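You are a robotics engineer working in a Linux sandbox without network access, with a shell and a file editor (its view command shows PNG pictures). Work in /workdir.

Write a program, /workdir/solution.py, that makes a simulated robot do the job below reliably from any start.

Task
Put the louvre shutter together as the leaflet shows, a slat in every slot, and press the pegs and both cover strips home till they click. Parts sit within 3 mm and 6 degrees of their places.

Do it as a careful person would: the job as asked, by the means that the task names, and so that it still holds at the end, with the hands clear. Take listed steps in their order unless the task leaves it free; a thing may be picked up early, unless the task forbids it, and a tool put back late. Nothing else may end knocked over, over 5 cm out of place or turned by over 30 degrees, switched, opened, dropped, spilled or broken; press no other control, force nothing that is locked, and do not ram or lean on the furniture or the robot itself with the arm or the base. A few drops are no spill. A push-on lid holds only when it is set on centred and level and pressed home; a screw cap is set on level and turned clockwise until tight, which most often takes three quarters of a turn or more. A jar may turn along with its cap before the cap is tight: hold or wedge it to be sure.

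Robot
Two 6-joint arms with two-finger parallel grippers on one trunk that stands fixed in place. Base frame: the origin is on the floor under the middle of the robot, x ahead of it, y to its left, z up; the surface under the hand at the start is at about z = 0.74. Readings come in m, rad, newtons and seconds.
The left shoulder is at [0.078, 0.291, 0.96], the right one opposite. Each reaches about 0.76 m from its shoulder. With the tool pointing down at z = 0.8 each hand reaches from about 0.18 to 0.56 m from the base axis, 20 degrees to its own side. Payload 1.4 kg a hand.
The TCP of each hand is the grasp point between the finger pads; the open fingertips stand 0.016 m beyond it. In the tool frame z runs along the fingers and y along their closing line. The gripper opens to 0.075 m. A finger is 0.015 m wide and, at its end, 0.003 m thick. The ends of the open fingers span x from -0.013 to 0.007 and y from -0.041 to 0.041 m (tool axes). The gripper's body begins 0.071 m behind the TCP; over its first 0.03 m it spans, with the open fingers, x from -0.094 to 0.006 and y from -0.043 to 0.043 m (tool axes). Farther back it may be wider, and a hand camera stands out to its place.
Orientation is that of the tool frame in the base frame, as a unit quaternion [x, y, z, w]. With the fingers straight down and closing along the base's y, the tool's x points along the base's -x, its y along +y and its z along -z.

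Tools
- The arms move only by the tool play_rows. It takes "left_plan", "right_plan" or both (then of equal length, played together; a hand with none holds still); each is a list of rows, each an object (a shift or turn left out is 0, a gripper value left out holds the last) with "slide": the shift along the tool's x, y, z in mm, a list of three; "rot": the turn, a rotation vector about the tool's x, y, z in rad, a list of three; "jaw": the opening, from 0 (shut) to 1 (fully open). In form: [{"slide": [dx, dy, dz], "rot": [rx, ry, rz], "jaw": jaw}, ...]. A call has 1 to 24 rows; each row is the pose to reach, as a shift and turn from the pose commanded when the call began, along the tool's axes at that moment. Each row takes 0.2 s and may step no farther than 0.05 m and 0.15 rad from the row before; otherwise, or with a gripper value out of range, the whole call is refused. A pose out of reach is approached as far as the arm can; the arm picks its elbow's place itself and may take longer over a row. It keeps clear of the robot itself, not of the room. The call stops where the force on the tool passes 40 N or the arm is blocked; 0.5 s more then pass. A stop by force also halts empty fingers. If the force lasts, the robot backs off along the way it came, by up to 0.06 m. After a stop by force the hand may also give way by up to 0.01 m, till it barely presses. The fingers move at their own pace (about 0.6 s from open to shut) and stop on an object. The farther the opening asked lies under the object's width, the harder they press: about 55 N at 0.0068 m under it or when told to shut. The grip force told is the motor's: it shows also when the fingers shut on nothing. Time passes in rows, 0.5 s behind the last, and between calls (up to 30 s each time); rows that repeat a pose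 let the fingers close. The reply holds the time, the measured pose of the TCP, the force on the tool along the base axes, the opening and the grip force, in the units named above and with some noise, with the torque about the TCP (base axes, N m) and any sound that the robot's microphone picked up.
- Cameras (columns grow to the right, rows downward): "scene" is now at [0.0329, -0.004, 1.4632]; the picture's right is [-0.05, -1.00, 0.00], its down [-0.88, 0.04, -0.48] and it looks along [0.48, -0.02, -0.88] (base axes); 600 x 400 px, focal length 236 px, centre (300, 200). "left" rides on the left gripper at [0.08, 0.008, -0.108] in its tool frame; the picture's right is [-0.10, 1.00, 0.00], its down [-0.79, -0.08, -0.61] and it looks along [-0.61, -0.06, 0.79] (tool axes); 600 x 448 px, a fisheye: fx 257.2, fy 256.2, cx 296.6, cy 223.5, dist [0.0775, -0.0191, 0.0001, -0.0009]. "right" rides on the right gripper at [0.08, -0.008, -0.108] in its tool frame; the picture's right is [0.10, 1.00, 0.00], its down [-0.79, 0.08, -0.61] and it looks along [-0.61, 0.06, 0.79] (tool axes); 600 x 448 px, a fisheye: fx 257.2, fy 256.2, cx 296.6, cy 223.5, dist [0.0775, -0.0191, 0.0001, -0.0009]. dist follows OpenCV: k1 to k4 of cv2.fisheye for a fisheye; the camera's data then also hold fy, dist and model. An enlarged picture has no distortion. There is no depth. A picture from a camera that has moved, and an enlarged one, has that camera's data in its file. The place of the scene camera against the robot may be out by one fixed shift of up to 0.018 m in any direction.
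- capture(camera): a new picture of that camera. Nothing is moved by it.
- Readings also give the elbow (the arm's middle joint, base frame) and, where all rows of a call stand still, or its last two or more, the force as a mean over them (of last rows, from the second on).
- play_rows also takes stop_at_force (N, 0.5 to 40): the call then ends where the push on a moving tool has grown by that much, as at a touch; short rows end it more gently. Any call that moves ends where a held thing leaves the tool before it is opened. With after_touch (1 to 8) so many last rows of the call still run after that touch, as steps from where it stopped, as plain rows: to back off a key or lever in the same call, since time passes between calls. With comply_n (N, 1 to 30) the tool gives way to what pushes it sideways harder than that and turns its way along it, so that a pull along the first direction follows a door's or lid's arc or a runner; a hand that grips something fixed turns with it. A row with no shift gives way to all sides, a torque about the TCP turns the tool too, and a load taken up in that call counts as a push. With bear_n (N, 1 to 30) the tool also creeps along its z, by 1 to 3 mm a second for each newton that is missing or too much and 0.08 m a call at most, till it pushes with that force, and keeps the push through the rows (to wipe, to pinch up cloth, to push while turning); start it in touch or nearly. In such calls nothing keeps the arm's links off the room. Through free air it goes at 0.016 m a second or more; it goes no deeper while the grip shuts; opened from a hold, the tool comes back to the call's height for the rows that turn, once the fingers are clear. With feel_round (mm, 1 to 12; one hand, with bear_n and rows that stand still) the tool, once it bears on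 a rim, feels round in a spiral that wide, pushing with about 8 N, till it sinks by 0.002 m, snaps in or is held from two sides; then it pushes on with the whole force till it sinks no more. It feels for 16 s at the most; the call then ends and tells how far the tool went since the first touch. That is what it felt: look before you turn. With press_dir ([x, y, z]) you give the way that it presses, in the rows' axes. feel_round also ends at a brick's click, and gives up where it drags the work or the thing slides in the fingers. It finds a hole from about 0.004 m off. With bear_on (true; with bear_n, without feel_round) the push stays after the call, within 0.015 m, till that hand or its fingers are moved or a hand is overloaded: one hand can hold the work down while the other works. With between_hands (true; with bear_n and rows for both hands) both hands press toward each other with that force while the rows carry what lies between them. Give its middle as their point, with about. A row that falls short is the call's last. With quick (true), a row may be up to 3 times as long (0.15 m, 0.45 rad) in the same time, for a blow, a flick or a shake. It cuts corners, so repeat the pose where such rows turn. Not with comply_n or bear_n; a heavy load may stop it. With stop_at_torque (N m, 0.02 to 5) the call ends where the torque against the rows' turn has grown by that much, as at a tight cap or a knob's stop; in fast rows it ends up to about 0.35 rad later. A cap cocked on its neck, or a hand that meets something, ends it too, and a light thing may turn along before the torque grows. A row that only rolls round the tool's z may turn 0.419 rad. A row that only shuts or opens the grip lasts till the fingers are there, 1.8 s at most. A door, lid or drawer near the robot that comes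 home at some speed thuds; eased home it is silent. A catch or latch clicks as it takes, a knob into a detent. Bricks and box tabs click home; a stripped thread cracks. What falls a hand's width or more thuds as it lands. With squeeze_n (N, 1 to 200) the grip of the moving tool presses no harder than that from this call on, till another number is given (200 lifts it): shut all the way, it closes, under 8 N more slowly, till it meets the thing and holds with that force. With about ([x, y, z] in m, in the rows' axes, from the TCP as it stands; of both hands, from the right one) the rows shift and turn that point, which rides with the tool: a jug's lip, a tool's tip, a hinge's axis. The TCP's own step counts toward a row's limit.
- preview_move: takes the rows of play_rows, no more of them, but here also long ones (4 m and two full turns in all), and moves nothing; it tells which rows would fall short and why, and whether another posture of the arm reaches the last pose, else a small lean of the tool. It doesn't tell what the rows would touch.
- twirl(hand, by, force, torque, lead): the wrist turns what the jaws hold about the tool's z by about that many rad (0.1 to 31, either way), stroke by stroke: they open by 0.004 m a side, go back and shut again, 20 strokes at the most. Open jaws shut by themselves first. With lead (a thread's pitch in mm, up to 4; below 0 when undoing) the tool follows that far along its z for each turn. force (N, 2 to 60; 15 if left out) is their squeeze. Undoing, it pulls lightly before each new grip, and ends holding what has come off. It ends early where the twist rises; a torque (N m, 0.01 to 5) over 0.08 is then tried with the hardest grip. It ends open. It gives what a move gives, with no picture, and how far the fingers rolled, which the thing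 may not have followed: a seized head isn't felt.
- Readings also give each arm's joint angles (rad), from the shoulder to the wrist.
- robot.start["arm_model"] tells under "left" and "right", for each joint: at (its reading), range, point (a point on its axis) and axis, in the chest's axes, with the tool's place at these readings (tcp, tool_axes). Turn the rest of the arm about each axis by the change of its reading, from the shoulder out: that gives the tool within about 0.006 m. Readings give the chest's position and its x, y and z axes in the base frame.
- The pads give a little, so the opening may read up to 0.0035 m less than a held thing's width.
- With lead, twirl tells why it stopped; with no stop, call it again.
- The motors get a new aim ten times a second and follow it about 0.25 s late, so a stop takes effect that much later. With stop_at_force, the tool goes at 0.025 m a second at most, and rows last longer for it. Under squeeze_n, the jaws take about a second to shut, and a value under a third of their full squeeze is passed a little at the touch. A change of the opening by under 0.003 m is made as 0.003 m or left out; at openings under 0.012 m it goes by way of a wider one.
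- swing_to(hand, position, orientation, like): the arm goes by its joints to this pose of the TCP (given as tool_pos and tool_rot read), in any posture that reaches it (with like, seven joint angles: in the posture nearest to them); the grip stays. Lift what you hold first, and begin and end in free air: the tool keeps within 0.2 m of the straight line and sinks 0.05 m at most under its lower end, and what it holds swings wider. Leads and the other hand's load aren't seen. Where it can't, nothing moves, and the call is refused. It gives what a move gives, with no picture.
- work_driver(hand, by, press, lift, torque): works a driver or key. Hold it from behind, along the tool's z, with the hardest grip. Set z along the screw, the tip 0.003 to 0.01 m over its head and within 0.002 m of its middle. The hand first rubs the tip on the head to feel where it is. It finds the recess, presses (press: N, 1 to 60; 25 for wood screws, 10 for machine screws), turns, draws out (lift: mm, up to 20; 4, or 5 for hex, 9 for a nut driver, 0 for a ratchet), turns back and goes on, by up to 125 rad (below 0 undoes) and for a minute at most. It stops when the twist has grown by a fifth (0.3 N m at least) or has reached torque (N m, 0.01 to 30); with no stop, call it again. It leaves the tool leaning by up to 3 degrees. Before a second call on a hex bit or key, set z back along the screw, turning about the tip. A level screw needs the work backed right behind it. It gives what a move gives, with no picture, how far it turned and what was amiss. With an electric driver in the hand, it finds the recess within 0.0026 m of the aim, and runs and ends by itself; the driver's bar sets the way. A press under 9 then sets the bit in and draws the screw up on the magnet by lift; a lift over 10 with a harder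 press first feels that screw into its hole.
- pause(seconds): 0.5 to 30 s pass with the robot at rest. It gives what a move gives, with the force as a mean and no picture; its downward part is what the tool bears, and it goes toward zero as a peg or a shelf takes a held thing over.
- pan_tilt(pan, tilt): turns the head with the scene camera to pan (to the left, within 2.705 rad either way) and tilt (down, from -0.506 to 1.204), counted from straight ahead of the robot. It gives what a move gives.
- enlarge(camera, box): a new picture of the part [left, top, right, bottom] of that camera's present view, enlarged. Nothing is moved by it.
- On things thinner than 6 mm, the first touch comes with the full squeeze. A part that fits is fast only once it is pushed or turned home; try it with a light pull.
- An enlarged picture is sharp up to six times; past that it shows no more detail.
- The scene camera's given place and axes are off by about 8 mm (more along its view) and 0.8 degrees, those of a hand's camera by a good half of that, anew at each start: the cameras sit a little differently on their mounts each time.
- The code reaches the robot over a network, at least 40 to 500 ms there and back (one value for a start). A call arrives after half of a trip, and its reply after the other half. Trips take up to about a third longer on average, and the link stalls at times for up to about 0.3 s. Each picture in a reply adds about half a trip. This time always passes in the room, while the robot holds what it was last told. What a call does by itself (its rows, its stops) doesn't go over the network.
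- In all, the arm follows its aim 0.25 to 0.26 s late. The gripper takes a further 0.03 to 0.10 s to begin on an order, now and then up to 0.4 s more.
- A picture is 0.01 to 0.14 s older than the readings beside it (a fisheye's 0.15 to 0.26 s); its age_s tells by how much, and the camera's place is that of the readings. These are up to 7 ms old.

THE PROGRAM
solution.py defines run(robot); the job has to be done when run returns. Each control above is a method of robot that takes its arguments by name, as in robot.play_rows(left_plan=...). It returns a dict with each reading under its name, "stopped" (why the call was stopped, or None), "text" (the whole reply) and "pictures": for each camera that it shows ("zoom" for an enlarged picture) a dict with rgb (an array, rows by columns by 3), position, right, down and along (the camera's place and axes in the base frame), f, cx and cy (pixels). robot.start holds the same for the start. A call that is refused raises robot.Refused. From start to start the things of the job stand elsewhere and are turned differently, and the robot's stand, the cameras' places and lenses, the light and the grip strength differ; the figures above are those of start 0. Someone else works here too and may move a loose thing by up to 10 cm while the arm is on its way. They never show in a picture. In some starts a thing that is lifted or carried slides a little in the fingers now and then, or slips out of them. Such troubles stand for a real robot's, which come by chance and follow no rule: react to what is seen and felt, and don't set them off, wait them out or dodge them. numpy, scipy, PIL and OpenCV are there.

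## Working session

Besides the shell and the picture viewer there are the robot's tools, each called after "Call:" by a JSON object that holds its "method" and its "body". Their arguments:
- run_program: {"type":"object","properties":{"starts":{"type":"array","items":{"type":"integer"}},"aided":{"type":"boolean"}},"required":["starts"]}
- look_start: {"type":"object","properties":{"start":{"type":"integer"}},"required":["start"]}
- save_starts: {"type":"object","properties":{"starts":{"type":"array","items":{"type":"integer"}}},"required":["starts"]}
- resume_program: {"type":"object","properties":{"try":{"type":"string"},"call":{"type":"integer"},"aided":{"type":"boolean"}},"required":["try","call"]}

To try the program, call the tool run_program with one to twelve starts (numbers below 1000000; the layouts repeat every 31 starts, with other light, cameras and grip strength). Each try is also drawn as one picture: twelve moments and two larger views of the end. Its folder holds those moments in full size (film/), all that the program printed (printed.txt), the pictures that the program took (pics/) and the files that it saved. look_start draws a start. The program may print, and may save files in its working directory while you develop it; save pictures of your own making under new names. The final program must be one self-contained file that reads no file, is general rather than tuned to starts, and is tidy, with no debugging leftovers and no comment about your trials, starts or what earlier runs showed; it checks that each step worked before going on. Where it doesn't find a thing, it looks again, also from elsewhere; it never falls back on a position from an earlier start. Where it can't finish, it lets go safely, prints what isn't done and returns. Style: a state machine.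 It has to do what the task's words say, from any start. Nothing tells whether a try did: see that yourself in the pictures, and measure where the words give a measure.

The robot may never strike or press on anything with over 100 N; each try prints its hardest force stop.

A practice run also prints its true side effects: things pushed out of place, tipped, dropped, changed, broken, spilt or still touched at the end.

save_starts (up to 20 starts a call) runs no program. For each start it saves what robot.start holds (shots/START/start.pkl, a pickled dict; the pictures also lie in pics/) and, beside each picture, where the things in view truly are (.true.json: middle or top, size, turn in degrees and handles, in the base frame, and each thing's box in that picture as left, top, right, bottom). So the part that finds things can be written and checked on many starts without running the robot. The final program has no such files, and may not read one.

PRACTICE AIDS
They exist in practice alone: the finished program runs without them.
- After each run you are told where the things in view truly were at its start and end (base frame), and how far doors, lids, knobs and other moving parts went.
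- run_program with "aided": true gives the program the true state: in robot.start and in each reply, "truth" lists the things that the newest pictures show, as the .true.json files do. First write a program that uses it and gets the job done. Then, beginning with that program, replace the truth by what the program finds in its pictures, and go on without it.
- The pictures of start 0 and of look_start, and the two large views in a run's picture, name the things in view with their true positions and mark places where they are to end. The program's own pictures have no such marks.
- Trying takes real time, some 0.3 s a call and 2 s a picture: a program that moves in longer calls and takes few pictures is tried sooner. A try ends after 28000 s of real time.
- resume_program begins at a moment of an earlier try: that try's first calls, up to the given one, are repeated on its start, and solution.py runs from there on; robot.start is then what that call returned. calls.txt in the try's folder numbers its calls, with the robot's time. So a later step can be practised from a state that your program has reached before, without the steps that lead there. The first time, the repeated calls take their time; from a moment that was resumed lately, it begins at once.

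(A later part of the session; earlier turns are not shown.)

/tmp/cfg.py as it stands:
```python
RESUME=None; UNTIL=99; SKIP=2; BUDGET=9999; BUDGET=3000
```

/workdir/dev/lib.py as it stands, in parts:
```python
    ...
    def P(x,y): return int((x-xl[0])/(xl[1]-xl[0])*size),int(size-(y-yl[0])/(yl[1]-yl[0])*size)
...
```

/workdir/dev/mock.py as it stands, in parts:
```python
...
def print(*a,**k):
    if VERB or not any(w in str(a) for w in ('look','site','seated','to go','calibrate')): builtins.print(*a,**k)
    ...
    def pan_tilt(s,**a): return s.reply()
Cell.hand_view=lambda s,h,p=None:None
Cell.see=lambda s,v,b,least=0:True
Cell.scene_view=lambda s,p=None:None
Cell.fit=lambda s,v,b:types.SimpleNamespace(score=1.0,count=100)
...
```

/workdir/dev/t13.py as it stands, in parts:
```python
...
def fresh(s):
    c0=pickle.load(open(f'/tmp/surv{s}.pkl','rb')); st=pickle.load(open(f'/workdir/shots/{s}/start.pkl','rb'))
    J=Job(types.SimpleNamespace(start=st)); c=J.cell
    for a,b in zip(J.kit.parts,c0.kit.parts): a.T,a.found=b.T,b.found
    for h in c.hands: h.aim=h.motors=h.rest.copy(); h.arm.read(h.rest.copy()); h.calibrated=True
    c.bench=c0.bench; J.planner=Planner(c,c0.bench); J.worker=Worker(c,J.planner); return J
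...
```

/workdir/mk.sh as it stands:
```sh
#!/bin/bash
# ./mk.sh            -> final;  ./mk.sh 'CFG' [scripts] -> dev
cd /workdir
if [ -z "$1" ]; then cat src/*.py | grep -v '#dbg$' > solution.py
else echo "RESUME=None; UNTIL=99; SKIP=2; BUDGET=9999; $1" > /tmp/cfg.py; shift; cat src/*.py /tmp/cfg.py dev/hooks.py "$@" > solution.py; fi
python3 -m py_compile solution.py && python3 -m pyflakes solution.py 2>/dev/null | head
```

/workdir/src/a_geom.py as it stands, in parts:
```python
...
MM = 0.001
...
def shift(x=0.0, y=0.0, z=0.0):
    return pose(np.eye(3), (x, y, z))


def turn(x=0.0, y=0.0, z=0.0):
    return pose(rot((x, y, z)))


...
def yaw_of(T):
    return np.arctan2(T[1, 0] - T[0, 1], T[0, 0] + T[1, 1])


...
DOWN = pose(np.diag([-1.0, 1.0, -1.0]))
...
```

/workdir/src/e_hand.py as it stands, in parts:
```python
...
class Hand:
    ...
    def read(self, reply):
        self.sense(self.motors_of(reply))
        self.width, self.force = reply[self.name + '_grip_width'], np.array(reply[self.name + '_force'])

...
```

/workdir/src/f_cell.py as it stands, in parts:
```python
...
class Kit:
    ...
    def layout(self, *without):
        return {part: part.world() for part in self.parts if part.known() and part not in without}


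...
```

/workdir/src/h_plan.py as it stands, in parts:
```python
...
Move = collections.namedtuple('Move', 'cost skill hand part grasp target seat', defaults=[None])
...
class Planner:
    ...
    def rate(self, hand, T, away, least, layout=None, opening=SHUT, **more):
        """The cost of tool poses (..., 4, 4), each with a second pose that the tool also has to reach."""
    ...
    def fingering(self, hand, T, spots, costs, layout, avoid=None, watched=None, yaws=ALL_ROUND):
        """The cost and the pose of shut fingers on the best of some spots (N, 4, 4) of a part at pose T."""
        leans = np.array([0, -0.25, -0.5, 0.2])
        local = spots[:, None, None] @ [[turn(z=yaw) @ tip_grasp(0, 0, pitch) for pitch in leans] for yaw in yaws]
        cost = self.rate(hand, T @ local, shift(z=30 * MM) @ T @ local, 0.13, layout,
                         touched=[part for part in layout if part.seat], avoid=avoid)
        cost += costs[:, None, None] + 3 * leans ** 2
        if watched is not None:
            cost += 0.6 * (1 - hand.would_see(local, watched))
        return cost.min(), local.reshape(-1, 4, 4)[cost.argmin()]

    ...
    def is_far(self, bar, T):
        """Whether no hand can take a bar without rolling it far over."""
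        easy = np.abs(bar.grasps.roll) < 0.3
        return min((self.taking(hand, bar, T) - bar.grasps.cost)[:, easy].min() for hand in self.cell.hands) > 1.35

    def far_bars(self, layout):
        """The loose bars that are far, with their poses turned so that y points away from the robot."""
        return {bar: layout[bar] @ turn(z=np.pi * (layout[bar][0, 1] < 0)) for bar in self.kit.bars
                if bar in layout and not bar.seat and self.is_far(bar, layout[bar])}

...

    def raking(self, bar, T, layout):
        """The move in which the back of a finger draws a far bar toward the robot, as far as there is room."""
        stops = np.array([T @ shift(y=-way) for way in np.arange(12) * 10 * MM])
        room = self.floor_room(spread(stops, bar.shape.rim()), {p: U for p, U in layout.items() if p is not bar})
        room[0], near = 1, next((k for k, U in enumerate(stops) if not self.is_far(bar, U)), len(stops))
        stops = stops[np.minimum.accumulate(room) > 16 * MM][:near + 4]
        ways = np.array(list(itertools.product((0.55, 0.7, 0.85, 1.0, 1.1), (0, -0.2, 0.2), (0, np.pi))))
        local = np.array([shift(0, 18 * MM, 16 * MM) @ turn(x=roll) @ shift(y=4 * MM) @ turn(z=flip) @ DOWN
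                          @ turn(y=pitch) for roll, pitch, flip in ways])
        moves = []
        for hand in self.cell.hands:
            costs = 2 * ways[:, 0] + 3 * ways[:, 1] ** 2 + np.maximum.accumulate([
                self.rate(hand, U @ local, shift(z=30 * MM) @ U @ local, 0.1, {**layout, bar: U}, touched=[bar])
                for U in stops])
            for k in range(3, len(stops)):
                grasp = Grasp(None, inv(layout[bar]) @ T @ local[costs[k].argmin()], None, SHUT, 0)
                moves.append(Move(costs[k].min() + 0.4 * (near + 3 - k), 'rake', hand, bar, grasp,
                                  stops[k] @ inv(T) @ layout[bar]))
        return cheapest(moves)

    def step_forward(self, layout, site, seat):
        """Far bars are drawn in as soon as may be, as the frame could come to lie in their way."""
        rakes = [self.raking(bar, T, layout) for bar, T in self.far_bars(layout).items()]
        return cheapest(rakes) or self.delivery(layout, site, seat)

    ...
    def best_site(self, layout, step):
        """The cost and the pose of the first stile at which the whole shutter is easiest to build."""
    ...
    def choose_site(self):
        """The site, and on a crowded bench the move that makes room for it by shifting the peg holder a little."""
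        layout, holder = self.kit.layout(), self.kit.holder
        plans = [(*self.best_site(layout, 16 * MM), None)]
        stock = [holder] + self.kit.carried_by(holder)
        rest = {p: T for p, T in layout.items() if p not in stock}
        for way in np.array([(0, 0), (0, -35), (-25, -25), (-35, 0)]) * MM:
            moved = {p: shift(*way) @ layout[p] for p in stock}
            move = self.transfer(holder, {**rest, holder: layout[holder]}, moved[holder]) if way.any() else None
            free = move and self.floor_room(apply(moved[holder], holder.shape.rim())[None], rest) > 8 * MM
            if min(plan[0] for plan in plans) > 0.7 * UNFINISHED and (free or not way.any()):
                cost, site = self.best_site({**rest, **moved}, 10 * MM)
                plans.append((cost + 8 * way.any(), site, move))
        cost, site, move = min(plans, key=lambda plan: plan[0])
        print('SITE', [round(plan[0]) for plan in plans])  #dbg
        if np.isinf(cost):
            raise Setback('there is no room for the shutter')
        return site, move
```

View /tmp/site12.png

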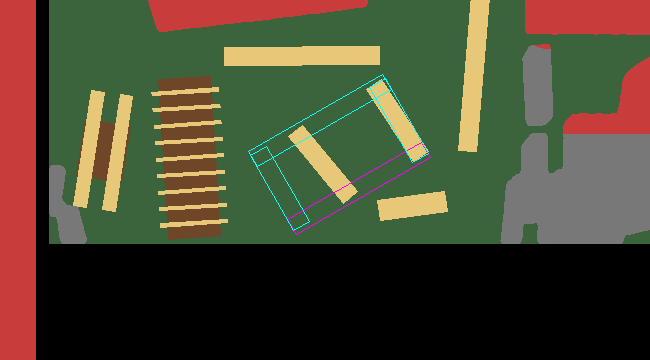

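```bash
cd /workdir && sed -i 's/^Cell.hand_view=lambda s,h,p=None:None/Cell.hand_view=lambda s,h,p=None:types.SimpleNamespace(camera=h.camera)/; s/^Cell.scene_view=lambda s,p=None:None/Cell.scene_view=lambda s,p=None:types.SimpleNamespace(camera=None)/' dev/mock.py && (timeout 500 python3 dev/mock.py 10 13 18 > /tmp/mock10.txt 2>&1 &) ; cat > /tmp/q.py <<'E'
__name__='x'
exec(open('/workdir/dev/t13.py').read())
J=fresh(12); c,P,K=J.cell,J.planner,J.kit
lay=K.layout()
for b in K.bars: print(b.name,lay[b][:2,3],np.degrees(yaw_of(lay[b])), P.is_far(b,lay[b]))
far=P.far_bars(lay); bar,T=list(far.items())[0]
def detail(layout):
    ways = np.array(list(itertools.product((0.55, 0.7, 0.85, 1.0, 1.1), (0, -0.2, 0.2), (0, np.pi))))
    local = np.array([shift(0, 18 * MM, 16 * MM) @ turn(x=roll) @ shift(y=4 * MM) @ turn(z=flip) @ DOWN @ turn(y=pitch) for roll, pitch, flip in ways])
    for hand in c.hands:
        for way in np.arange(0,12,2)*.01:
            U=T@shift(y=-way)
            a=P.rate(hand,U@local,shift(z=.03)@U@local,0.1); b=P.rate(hand,U@local,shift(z=.03)@U@local,0.1,{**layout,bar:U},touched=[bar])
            print(hand.name,way,'far',P.is_far(bar,U),'reach',[tuple(w) for w in ways[np.isfinite(a)].round(2).tolist()][:4],'clear',np.isfinite(b).sum(),b.min().round(2))
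detail(lay)
print('no rails'); detail({p:U for p,U in lay.items() if p not in K.rails})
print(P.raking(bar,T,{p:U for p,U in lay.items() if p not in K.rails})[:2])
E
python3 /tmp/q.py
```

```text
stile [ 0.7069 -0.0056] -89.3730704564656 True
stile [ 0.6715 -0.3492] -4.875741906450252 False
rail [ 0.5781 -0.1958] 33.02081539526719 False
rail [ 0.4903 -0.047 ] 39.5673617880233 False
left 0.0 far True reach [(1.0, 0.2, 3.14), (1.1, 0.0, 3.14), (1.1, 0.2, 3.14)] clear 3 1.0
left 0.02 far True reach [(0.85, 0.2, 3.14), (1.0, 0.0, 3.14), (1.0, -0.2, 3.14), (1.0, 0.2, 3.14)] clear 8 0.76
left 0.04 far True reach [(0.7, 0.2, 3.14), (0.85, 0.0, 3.14), (0.85, 0.2, 3.14), (1.0, 0.0, 3.14)] clear 11 0.7
left 0.06 far True reach [(0.7, 0.2, 3.14), (0.85, 0.0, 3.14), (0.85, -0.2, 0.0), (0.85, 0.2, 3.14)] clear 10 0.87
left 0.08 far False reach [(0.55, 0.2, 3.14), (0.7, -0.2, 0.0), (0.7, 0.2, 3.14), (0.85, 0.0, 3.14)] clear 10 0.83
left 0.1 far False reach [(0.55, 0.2, 3.14), (0.7, -0.2, 0.0), (0.7, 0.2, 3.14), (0.85, 0.0, 0.0)] clear 10 0.72
right 0.0 far True reach [(1.0, 0.0, 0.0), (1.0, 0.2, 0.0), (1.1, 0.0, 0.0), (1.1, -0.2, 0.0)] clear 5 0.94
right 0.02 far True reach [(0.85, 0.0, 0.0), (0.85, 0.2, 0.0), (1.0, 0.0, 0.0), (1.0, -0.2, 0.0)] clear 10 0.71
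right 0.04 far True reach [(0.7, 0.2, 0.0), (0.85, 0.0, 0.0), (0.85, -0.2, 0.0), (0.85, -0.2, 3.14)] clear 14 0.66
right 0.06 far True reach [(0.7, 0.0, 0.0), (0.7, 0.2, 0.0), (0.85, 0.0, 0.0), (0.85, -0.2, 3.14)] clear 11 0.76
right 0.08 far False reach [(0.55, 0.2, 0.0), (0.7, 0.0, 0.0), (0.7, -0.2, 3.14), (0.7, 0.2, 0.0)] clear 13 0.76
right 0.1 far False reach [(0.55, -0.2, 3.14), (0.55, 0.2, 0.0), (0.7, 0.0, 0.0), (0.7, 0.0, 3.14)] clear 14 0.67
no rails
left 0.0 far True reach [(1.0, 0.2, 3.14), (1.1, 0.0, 3.14), (1.1, 0.2, 3.14)] clear 3 1.0
left 0.02 far True reach [(0.85, 0.2, 3.14), (1.0, 0.0, 3.14), (1.0, -0.2, 3.14), (1.0, 0.2, 3.14)] clear 8 0.76
left 0.04 far True reach [(0.7, 0.2, 3.14), (0.85, 0.0, 3.14), (0.85, 0.2, 3.14), (1.0, 0.0, 3.14)] clear 11 0.7
left 0.06 far True reach [(0.7, 0.2, 3.14), (0.85, 0.0, 3.14), (0.85, -0.2, 0.0), (0.85, 0.2, 3.14)] clear 14 0.68
left 0.08 far False reach [(0.55, 0.2, 3.14), (0.7, -0.2, 0.0), (0.7, 0.2, 3.14), (0.85, 0.0, 3.14)] clear 15 0.59
left 0.1 far False reach [(0.55, 0.2, 3.14), (0.7, -0.2, 0.0), (0.7, 0.2, 3.14), (0.85, 0.0, 0.0)] clear 17 0.54
right 0.0 far True reach [(1.0, 0.0, 0.0), (1.0, 0.2, 0.0), (1.1, 0.0, 0.0), (1.1, -0.2, 0.0)] clear 5 0.93
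right 0.02 far True reach [(0.85, 0.0, 0.0), (0.85, 0.2, 0.0), (1.0, 0.0, 0.0), (1.0, -0.2, 0.0)] clear 10 0.71
right 0.04 far True reach [(0.7, 0.2, 0.0), (0.85, 0.0, 0.0), (0.85, -0.2, 0.0), (0.85, -0.2, 3.14)] clear 14 0.66
right 0.06 far True reach [(0.7, 0.0, 0.0), (0.7, 0.2, 0.0), (0.85, 0.0, 0.0), (0.85, -0.2, 3.14)] clear 15 0.62
right 0.08 far False reach [(0.55, 0.2, 0.0), (0.7, 0.0, 0.0), (0.7, -0.2, 3.14), (0.7, 0.2, 0.0)] clear 19 0.56
right 0.1 far False reach [(0.55, -0.2, 3.14), (0.55, 0.2, 0.0), (0.7, 0.0, 0.0), (0.7, 0.0, 3.14)] clear 22 0.51
(np.float64(5.937444615922756), 'rake')
```

```bash
cd /workdir && cat /tmp/mock10.txt | tail -n 120 | cut -c1-150 | awk 'NR%1==0' | grep -v "insert .* slat\|insert .* peg" ; python3 - <<'E'
s=open('/workdir/src/h_plan.py').read()
s=s.replace('''    def raking(self, bar, T, layout):
        """The move in which the back of a finger draws a far bar toward the robot, as far as there is room."""
        stops = np.array([T @ shift(y=-way) for way in np.arange(12) * 10 * MM])
''','''    def raking(self, bar, T, layout, slant):
        """The move in which the back of a finger draws a far bar toward the robot, as far as there is room."""
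        stops = np.array([T @ shift(slant * way, -way) for way in np.arange(12) * 10 * MM])
''')
s=s.replace('''moves.append(Move(costs[k].min() + 0.4 * (near + 3 - k), 'rake', hand, bar, grasp,''','''moves.append(Move(costs[k].min() + 0.4 * (near + 3 - k) + abs(slant), 'rake', hand, bar, grasp,''')
s=s.replace('''        rakes = [self.raking(bar, T, layout) for bar, T in self.far_bars(layout).items()]
''','''        rakes = [self.raking(bar, T, layout, slant) for bar, T in self.far_bars(layout).items()
                 for slant in (0, -0.25, 0.25)]
''')
open('/workdir/src/h_plan.py','w').write(s)
E
cat > /tmp/q.py <<'E'
__name__='x'
exec(open('/workdir/dev/t13.py').read())
J=fresh(12); c,P,K=J.cell,J.planner,J.kit
_bm=P.bar_move
def bm(layout,site,seat):
    t=time.time(); m=_bm(layout,site,seat); print('  ',K.seats.index(seat),m and (m.skill,m.hand.name,K.bars.index(m.part),bool(m.seat),round(m.cost,1),m.target[:2,3].round(3).tolist(),round(np.degrees(yaw_of(m.target)))),round(time.time()-t,1)); return m
P.bar_move=bm
print(P.best_site(K.layout(),.016)[0])
E
timeout 400 python3 /tmp/q.py | head -60
```

```text
   0 ('lay', 'right', 3, False, np.float64(3.4), [0.45, -0.375], -15) 1.5
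   0 None 2.3
site [ 0.516 -0.076] 121 0.024 13.2 177.1
   0 ('lay', 'right', 3, False, np.float64(3.5), [0.45, -0.375], -15) 0.9
   0 ('lay', 'right', 2, False, np.float64(3.6), [0.575, -0.25], 15) 1.2
   0 ('rake', 'right', 0, False, np.float64(3.4), [0.597, -0.034], -89) 0.2
   0 ('lay', 'right', 0, True, np.float64(2.9), [0.427, -0.072], 111) 0.1
   1 ('insert', 'right', 3, True, np.float64(4.9), [0.451, 0.084], 21) 0.2
   2 ('insert', 'right', 2, True, np.float64(2.1), [0.549, -0.172], 21) 0.1
   3 ('lay', 'right', 1, False, np.float64(5.1), [0.479, -0.052], 111) 0.7
   3 ('insert', 'left', 1, True, np.float64(2.1), [0.573, -0.016], 111) 0.2
site [ 0.5   -0.044] 111 0.018 13.4 61.1
   0 ('lay', 'right', 3, False, np.float64(3.7), [0.45, -0.375], -15) 1.5
   0 ('lay', 'right', 2, False, np.float64(3.8), [0.55, -0.275], 0) 0.8
   0 ('rake', 'right', 0, False, np.float64(3.4), [0.597, -0.034], -89) 0.3
   0 ('lay', 'right', 0, True, np.float64(3.1), [0.475, -0.072], 111) 0.1
   1 ('insert', 'right', 3, True, np.float64(5.1), [0.499, 0.084], 21) 0.2
   2 ('insert', 'right', 2, True, np.float64(2.5), [0.597, -0.172], 21) 0.1
   3 None 1.1
site [ 0.548 -0.044] 111 0.015 17.2 186.9
61.106563222507354
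```

```bash
cd /workdir && python3 - <<'E'
s=open('/workdir/src/h_plan.py').read()
s=s.replace('''        for way in np.array([(0, 0), (0, -35), (-25, -25), (-35, 0)]) * MM:
''','''        for way in np.array([(0, 0), (0, -35), (-25, -25), (-35, 0)])[:1 if holder.origin else None] * MM:
''')
open('/workdir/src/h_plan.py','w').write(s)
E
sleep 60; cat /tmp/mock10.txt | cut -c1-150 | grep -v "insert .* slat\|insert .* peg"; ps aux | grep mock | head -3
```

```text
agent     9395  0.0  0.0   7696  3236 ?        S    11:12   0:00 timeout 500 python3 dev/mock.py 10 13 18
agent     9450  0.0  0.0   4320  2688 ?        S    11:14   0:00 grep mock
```

```bash
cd /workdir && sleep 20; cat /tmp/mock10.txt | cut -c1-150 | grep -v "insert .* slat\|insert .* peg"; cat dev/ho1.py dev/pv1.py
```

```text
== start 10
SITE [45]
seat 0 t=0 n=0 rake right rail False 1.8
seat 0 t=17 n=7 lay right rail False 3.7
seat 0 t=41 n=18 lay right stile True 2.0
   inspect stile 0.0 0.0 0 0
seat 1 t=64 n=29 insert left rail True 2.5
brace 0.9 [-25.2   4.5  32. ]
   inspect rail 0.0 0.0 0 0
seat 2 t=119 n=54 insert right rail True 2.5
brace 0.9 [25.2  4.5 32. ]
   inspect rail 0.0 0.0 0 0
seat 3 t=167 n=77 insert right stile True 2.4
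brace 0.9 [23.6  6.4 33. ]
   inspect stile 0.0 0.0 0 0
   inspect peg 0.0 0.0 0 0
   inspect peg 0.0 0.0 0 0
   inspect peg 0.0 0.0 0 0
   inspect peg 0.0 0.0 0 0
seat 8 t=408 n=208 draw left slat False 0.8
   inspect slat 0.0 0.0 0 0
   inspect slat 0.0 0.0 0 0
   inspect slat 0.0 0.0 0 0
seat 11 t=527 n=261 draw left slat False 0.8
   inspect slat 0.0 0.0 0 0
   inspect slat 0.0 0.0 0 0
   inspect slat 0.0 0.0 0 0
   inspect slat 0.0 0.0 0 0
   inspect slat 0.0 0.0 0 0
   inspect slat 20.2 0.0 0 0
seat 17 t=737 n=361 insert left strip True 1.4
   inspect strip 2.1 0.0 0 0
seat 18 t=772 n=380 insert left strip True 1.7
   inspect strip 2.0 0.0 0 0
== start 13
SITE [56]
seat 0 t=0 n=399 rake right rail False 3.3
route [-0.01  -0.008 -0.005 -0.023 -0.084]
seat 0 t=17 n=406 lay right rail False 2.7
seat 0 t=44 n=418 lay right stile True 1.9
   inspect stile 0.0 0.0 0 0
seat 1 t=72 n=430 insert right rail True 4.6
brace inf [-54.5   5.   32. ]
   inspect rail 0.0 0.0 0 0
seat 2 t=104 n=445 insert right rail True 3.8
brace 1.3 [55.2  4.5 32. ]
   inspect rail 0.0 0.0 0 0
seat 3 t=146 n=467 lay right stile False 4.4
route [-0.004 -0.001 -0.    -0.002 -0.006]
seat 3 t=175 n=479 insert left stile True 2.0
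brace 0.7 [-0.5  4.8 32. ]
   inspect stile 0.0 0.0 0 0
   inspect peg 0.0 0.0 0 0
   inspect peg 0.0 0.0 0 0
   inspect peg 0.0 0.0 0 0
   inspect peg 0.0 0.0 0 0
seat 8 t=422 n=610 draw left slat False 0.8
   inspect slat 0.0 0.0 0 0
   inspect slat 0.0 0.0 0 0
   inspect slat 0.0 0.0 0 0
seat 11 t=559 n=667 draw left slat False 0.8
   inspect slat 0.0 0.0 0 0
   inspect slat 0.0 0.0 0 0
   inspect slat 0.0 0.0 0 0
   inspect slat -0.0 0.0 0 0
   inspect slat 0.0 0.0 0 0
   inspect slat 20.2 0.0 0 0
seat 17 t=773 n=767 insert left strip True 1.6
   inspect strip 2.1 0.0 0 0
seat 18 t=818 n=787 insert left strip True 6.0
route [-0.002 -0.009 -0.012 -0.029 -0.084]
   inspect strip 2.2 0.0 0 0
== start 18
SITE [176, 176, 56]
seat 0 t=0 n=809 lay right peg holder False 2.4
seat 0 t=22 n=820 lay right stile True 2.0
   inspect stile 0.0 0.0 0 0
seat 1 t=48 n=832 insert left rail True 1.7
brace 1.1 [-25.2   4.5  32. ]
   inspect rail -0.0 0.0 0 0
seat 2 t=97 n=856 insert right rail True 3.6
brace 1.3 [55.2  4.5 32. ]
   inspect rail -0.0 0.0 0 0
seat 3 t=143 n=879 lay right stile False 4.2
seat 3 t=170 n=891 insert left stile True 2.4
brace 0.7 [ 1.4  6.4 33. ]
   inspect stile -0.0 0.0 0 0
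   inspect peg 0.0 0.0 0 0
   inspect peg 0.0 0.0 0 0
   inspect peg 0.0 0.0 0 0
   inspect peg 0.0 0.0 0 0
SETBACK no hand gets at the peg
def run(robot):
  try:
    j=Job(robot); j.clear_view(); c=j.cell; L,R=c.hands
    def prev(h,goal,jaw,far=.069):
        o=forward(h.side,h.aim); outs=np.linspace(far,0,24)
        rows=[]
        for d in outs:
            t=twist(o,goal@shift(z=-d)); rows.append(dict(slide=(t[:3]/MM).tolist(),rot=t[3:].tolist(),jaw=jaw/OPENING))
        r=robot.preview_move(**{h.name+'_plan':rows}); m=re.search(r'row (\d+): ([^;)]*)',r['text'])
        return (round(outs[int(m[1])-1]*1e3),m[2]) if m else 'ok'
    P=np.array([.40,0.0,.90])
    def tool(roll,dx=0,yaw=0): return shift(*P)@shift(dx)@turn(x=roll)@turn(z=yaw)@DOWN
    for lroll,rroll,w in ((-.785,.785,.006),(-.785,.785,.032),(-1.5,1.64,.026)):
        R.play([R.rest])
        q=inverse(1,tool(lroll)); print('left',q,leeway(q)); L.play([raised(q,.2),q],jaw=w)
        q=inverse(-1,tool(rroll)@shift(z=-.12)); print('right',q,leeway(q)); R.play([raised(q,.2),q],jaw=.02)
        for dx in (-80,-60,-45,-30,-20,0,20,30,45,60,80):
            print(lroll,w,dx,[prev(R,tool(rroll,dx*MM),jaw) for jaw in (.02,.045)])
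        if w==.006:
            print(robot.preview_move(right_plan=[dict(slide=[0,0,120])])['text'])
        R.play([inverse(-1,tool(rroll)@shift(z=-.14))])
    R.play([R.rest])
    # peg: left's x axis points toward the right hand
    for yaw in (np.pi/2,-np.pi/2):
      for tilt in (-.6,-.785,-1.0):
        T=shift(*P)@turn(x=tilt)@turn(z=yaw)@DOWN; q=inverse(1,T); print('peg left',yaw,tilt,q,leeway(q))
        if leeway(q)<0: continue
        R.play([R.rest]); L.play([raised(q,.2),q],jaw=.008)
        peg=shift(*P)@turn(x=tilt)@shift(z=-.010)@turn(x=np.pi/2)@shift(z=.013)
        for spin in (0,np.pi/2,-np.pi/2):
            G=peg@turn(z=spin)@tip_grasp(0,.0125,0); q=inverse(-1,G@shift(z=-.12))
            if not leeway(q)>0 or not leeway(inverse(-1,G))>0: print('  spin',spin,'unreachable'); continue
            R.play([raised(q,.2),q],jaw=.02)
            print('  spin',spin,q,prev(R,G,.02))
  except Exception: print(traceback.format_exc())
import pickle,sys,glob,re,numpy as np
for d in sorted(glob.glob(f'/workdir/runs/{sys.argv[1]}_*')):
    try: C=pickle.load(open(d+'/calls.pkl','rb'))
    except Exception: continue
    for l in open(d+'/out.txt'):
        m=re.match(r'=== (\d+) .* seat (\d+) (\w+) slat \w+ \S+ roll (\S+) .* pitch (\S+)',l)
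        if m and (abs(float(m[4]))>0.05 or len(sys.argv)>2):
            n=int(m[1]); o=[]
            for c in C:
                if n+3<c['n']<n+16 and c['r'].get('truth'):
                    p=np.array(c['r'][m[3]+'_tool_pos']); s=[x for x in c['r']['truth'] if x['name']=='louvre slat']
                    if s:
                        x=min(s,key=lambda x:np.linalg.norm(x['centre']-p)); h=(x['foot_top_z'][1]-x['foot_top_z'][0])*1e3; t=np.radians(x['tilt'])
                        o.append(f"{c['r'][m[3]+'_grip_width']*1e3:.0f}w z{x['centre'][2]*1e3-768:.0f} t{x['tilt']} +{h-32*np.cos(t)-6*np.sin(t):.0f}")
            print(d[-7:],n,m[2],m[3][0],'roll',m[4],'pitch',m[5],' | '.join(o[:8]))
```

```bash
cd /workdir && python3 - <<'E'
s=open('/workdir/src/h_plan.py').read()
s=s.replace('''        leans = np.array([0, -0.25, -0.5, 0.2])
''','''        leans = np.array([0, -0.25, -0.5, -0.65, 0.2])
''')
s=s.replace('''shift(z=30 * MM) @ T @ local, 0.13, layout,''','''shift(z=30 * MM) @ T @ local, 0.11, layout,''')
open('/workdir/src/h_plan.py','w').write(s)
E
(timeout 500 python3 dev/mock.py 18 > /tmp/mock18.txt 2>&1 &); timeout 500 python3 dev/mock.py 12 > /tmp/mock12.txt 2>&1; sleep 20; cat /tmp/mock12.txt /tmp/mock18.txt | cut -c1-150 | grep -v "insert .* slat\|insert .* peg\|inspect"; grep -l "peg left" runs/*/out.txt runs/*/printed.txt 2>/dev/null | head -1 | xargs cat | cut -c1-220
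```

```text
== start 12
SITE [61]
seat 0 t=0 n=0 lay right rail False 3.5
seat 0 t=26 n=12 lay right rail False 3.6
seat 0 t=46 n=23 rake right stile False 3.4
seat 0 t=63 n=29 lay right stile True 2.9
seat 1 t=89 n=41 insert right rail True 4.9
brace inf [-54.5   5.   32. ]
seat 2 t=122 n=56 insert right rail True 2.1
brace 1.2 [55.2  4.5 32. ]
seat 3 t=163 n=78 lay right stile False 5.1
seat 3 t=191 n=90 insert left stile True 2.1
brace 0.7 [ 1.4  6.4 33. ]
seat 8 t=448 n=224 draw left slat False 0.8
seat 9 t=500 n=248 draw left slat False 0.8
seat 17 t=774 n=376 insert left strip True 1.5
seat 18 t=819 n=396 insert left strip True 1.9
left [0.4436 0.5718 1.6311 0.5336 0.8783 0.5915] 0.46364361441729046
right [0.249  0.4202 1.4966 0.9833 0.8162 0.3451] 0.41881957350802335
-0.785 0.006 -80 ['ok', 'ok']
-0.785 0.006 -60 ['ok', 'ok']
-0.785 0.006 -45 ['ok', 'ok']
-0.785 0.006 -30 ['ok', 'ok']
-0.785 0.006 -20 ['ok', 'ok']
-0.785 0.006 0 ['ok', 'ok']
-0.785 0.006 20 ['ok', 'ok']
-0.785 0.006 30 ['ok', 'ok']
-0.785 0.006 45 ['ok', 'ok']
-0.785 0.006 60 ['ok', 'ok']
-0.785 0.006 80 ['ok', 'ok']
every row is in reach
left [0.4436 0.5718 1.6311 0.5336 0.8783 0.5915] 0.46364361441729046
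right [0.249  0.4202 1.4966 0.9833 0.8162 0.3451] 0.41881957350802335
-0.785 0.032 -80 ['ok', 'ok']
-0.785 0.032 -60 ['ok', 'ok']
-0.785 0.032 -45 ['ok', 'ok']
-0.785 0.032 -30 ['ok', 'ok']
-0.785 0.032 -20 ['ok', 'ok']
-0.785 0.032 0 ['ok', 'ok']
-0.785 0.032 20 ['ok', 'ok']
-0.785 0.032 30 ['ok', 'ok']
-0.785 0.032 45 ['ok', 'ok']
-0.785 0.032 60 ['ok', 'ok']
-0.785 0.032 80 ['ok', 'ok']
left [ 0.336   0.7916  2.0645 -1.0735  0.3431  1.371 ] 0.3081173460649914
right [ 0.0374  1.2086  1.8411 -2.5545  0.0787  2.6451] -1.018476919994502
[16] SHORT ['arm can: row 3 (row 3: joint 4, 6 at its end (1 is at the shoulder); short by 0.022 m and 0.087 rad)']
-1.5 0.026 -80 [(69, 'joint 4, 6 at its end (1 is at the shoulder'), (69, 'joint 4, 6 at its end (1 is at the shoulder')]
-1.5 0.026 -60 [(69, 'joint 4, 6 at its end (1 is at the shoulder'), (69, 'joint 4, 6 at its end (1 is at the shoulder')]
-1.5 0.026 -45 [(69, 'joint 4, 6 at its end (1 is at the shoulder'), (69, 'joint 4, 6 at its end (1 is at the shoulder')]
-1.5 0.026 -30 [(69, 'joint 4, 6 at its end (1 is at the shoulder'), (69, 'joint 4, 6 at its end (1 is at the shoulder')]
-1.5 0.026 -20 [(69, 'joint 4, 6 at its end (1 is at the shoulder'), (69, 'joint 4, 6 at its end (1 is at the shoulder')]
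-1.5 0.026 0 [(69, 'joint 4, 6 at its end (1 is at the shoulder'), (69, 'joint 4, 6 at its end (1 is at the shoulder')]
-1.5 0.026 20 [(69, 'joint 4, 6 at its end (1 is at the shoulder'), (69, 'joint 4, 6 at its end (1 is at the shoulder')]
-1.5 0.026 30 [(69, 'joint 4, 6 at its end (1 is at the shoulder'), (69, 'joint 4, 6 at its end (1 is at the shoulder')]
-1.5 0.026 45 [(69, 'joint 4, 6 at its end (1 is at the shoulder'), (69, 'joint 4, 6 at its end (1 is at the shoulder')]
-1.5 0.026 60 [(69, 'joint 4, 6 at its end (1 is at the shoulder'), (69, 'joint 4, 6 at its end (1 is at the shoulder')]
-1.5 0.026 80 [(69, 'joint 4, 6 at its end (1 is at the shoulder'), (69, 'joint 4, 6 at its end (1 is at the shoulder')]
[17] SHORT ['arm can: row 18 (row 18: joint 4 at its end (1 is at the shoulder); short by 0.006 m and 0.035 rad)']
peg left 1.5707963267948966 -0.6 [0.4631 0.4461 1.8382 0.5606 1.0412 2.1149] -0.05591980728039614
peg left 1.5707963267948966 -0.785 [0.4188 0.4545 1.9549 0.3462 0.8688 2.1324] -0.07340936580672164
peg left 1.5707963267948966 -1.0 [0.3812 0.5023 2.0729 0.0412 0.6744 2.2091] -0.15009668343182891
peg left -1.5707963267948966 -0.6 [ 0.6194  0.4958  1.5608  0.7069  1.0931 -0.8583] 0.4402258456845293
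  spin 0 [0.0618 0.4345 1.5717 1.0453 0.6028 0.1092] ok
  spin 1.5707963267948966 [ 0.1429  0.2221  1.7141  1.0001  0.6147 -1.3212] ok
  spin -1.5707963267948966 [-0.0039  0.3352  1.8628  0.9493  0.6     1.5639] ok
peg left -1.5707963267948966 -0.785 [ 0.5609  0.4284  1.7307  0.4939  0.9291 -0.8446] 0.4968356724882696
  spin 0 [0.1575 0.4117 1.416  1.1582 0.7973 0.221 ] ok
  spin 1.5707963267948966 [ 0.2656  0.2353  1.5322  1.1171  0.8195 -1.2034] ok
  spin -1.5707963267948966 [0.0868 0.2579 1.7461 1.051  0.7888 1.6933] ok
peg left -1.5707963267948966 -1.0 [ 0.4957  0.3869  1.9115  0.2056  0.7374 -0.785 ] 0.5571221580000635
  spin 0 [0.2894 0.4729 1.1458 1.3417 1.0265 0.3401] ok
  spin 1.5707963267948966 [ 0.4202  0.3397  1.2427  1.303   1.0549 -1.0827] ok
  spin -1.5707963267948966 [0.2228 0.2527 1.5422 1.2057 1.0158 1.8338] ok
```

```bash
cd /workdir && cat /tmp/mock18.txt | grep -v "insert .* slat\|insert .* peg\|inspect" | tail -5; ./mk.sh 'BUDGET=3300' && rm -rf src_034 && cp -r src src_034
```

```text
(no output)
```

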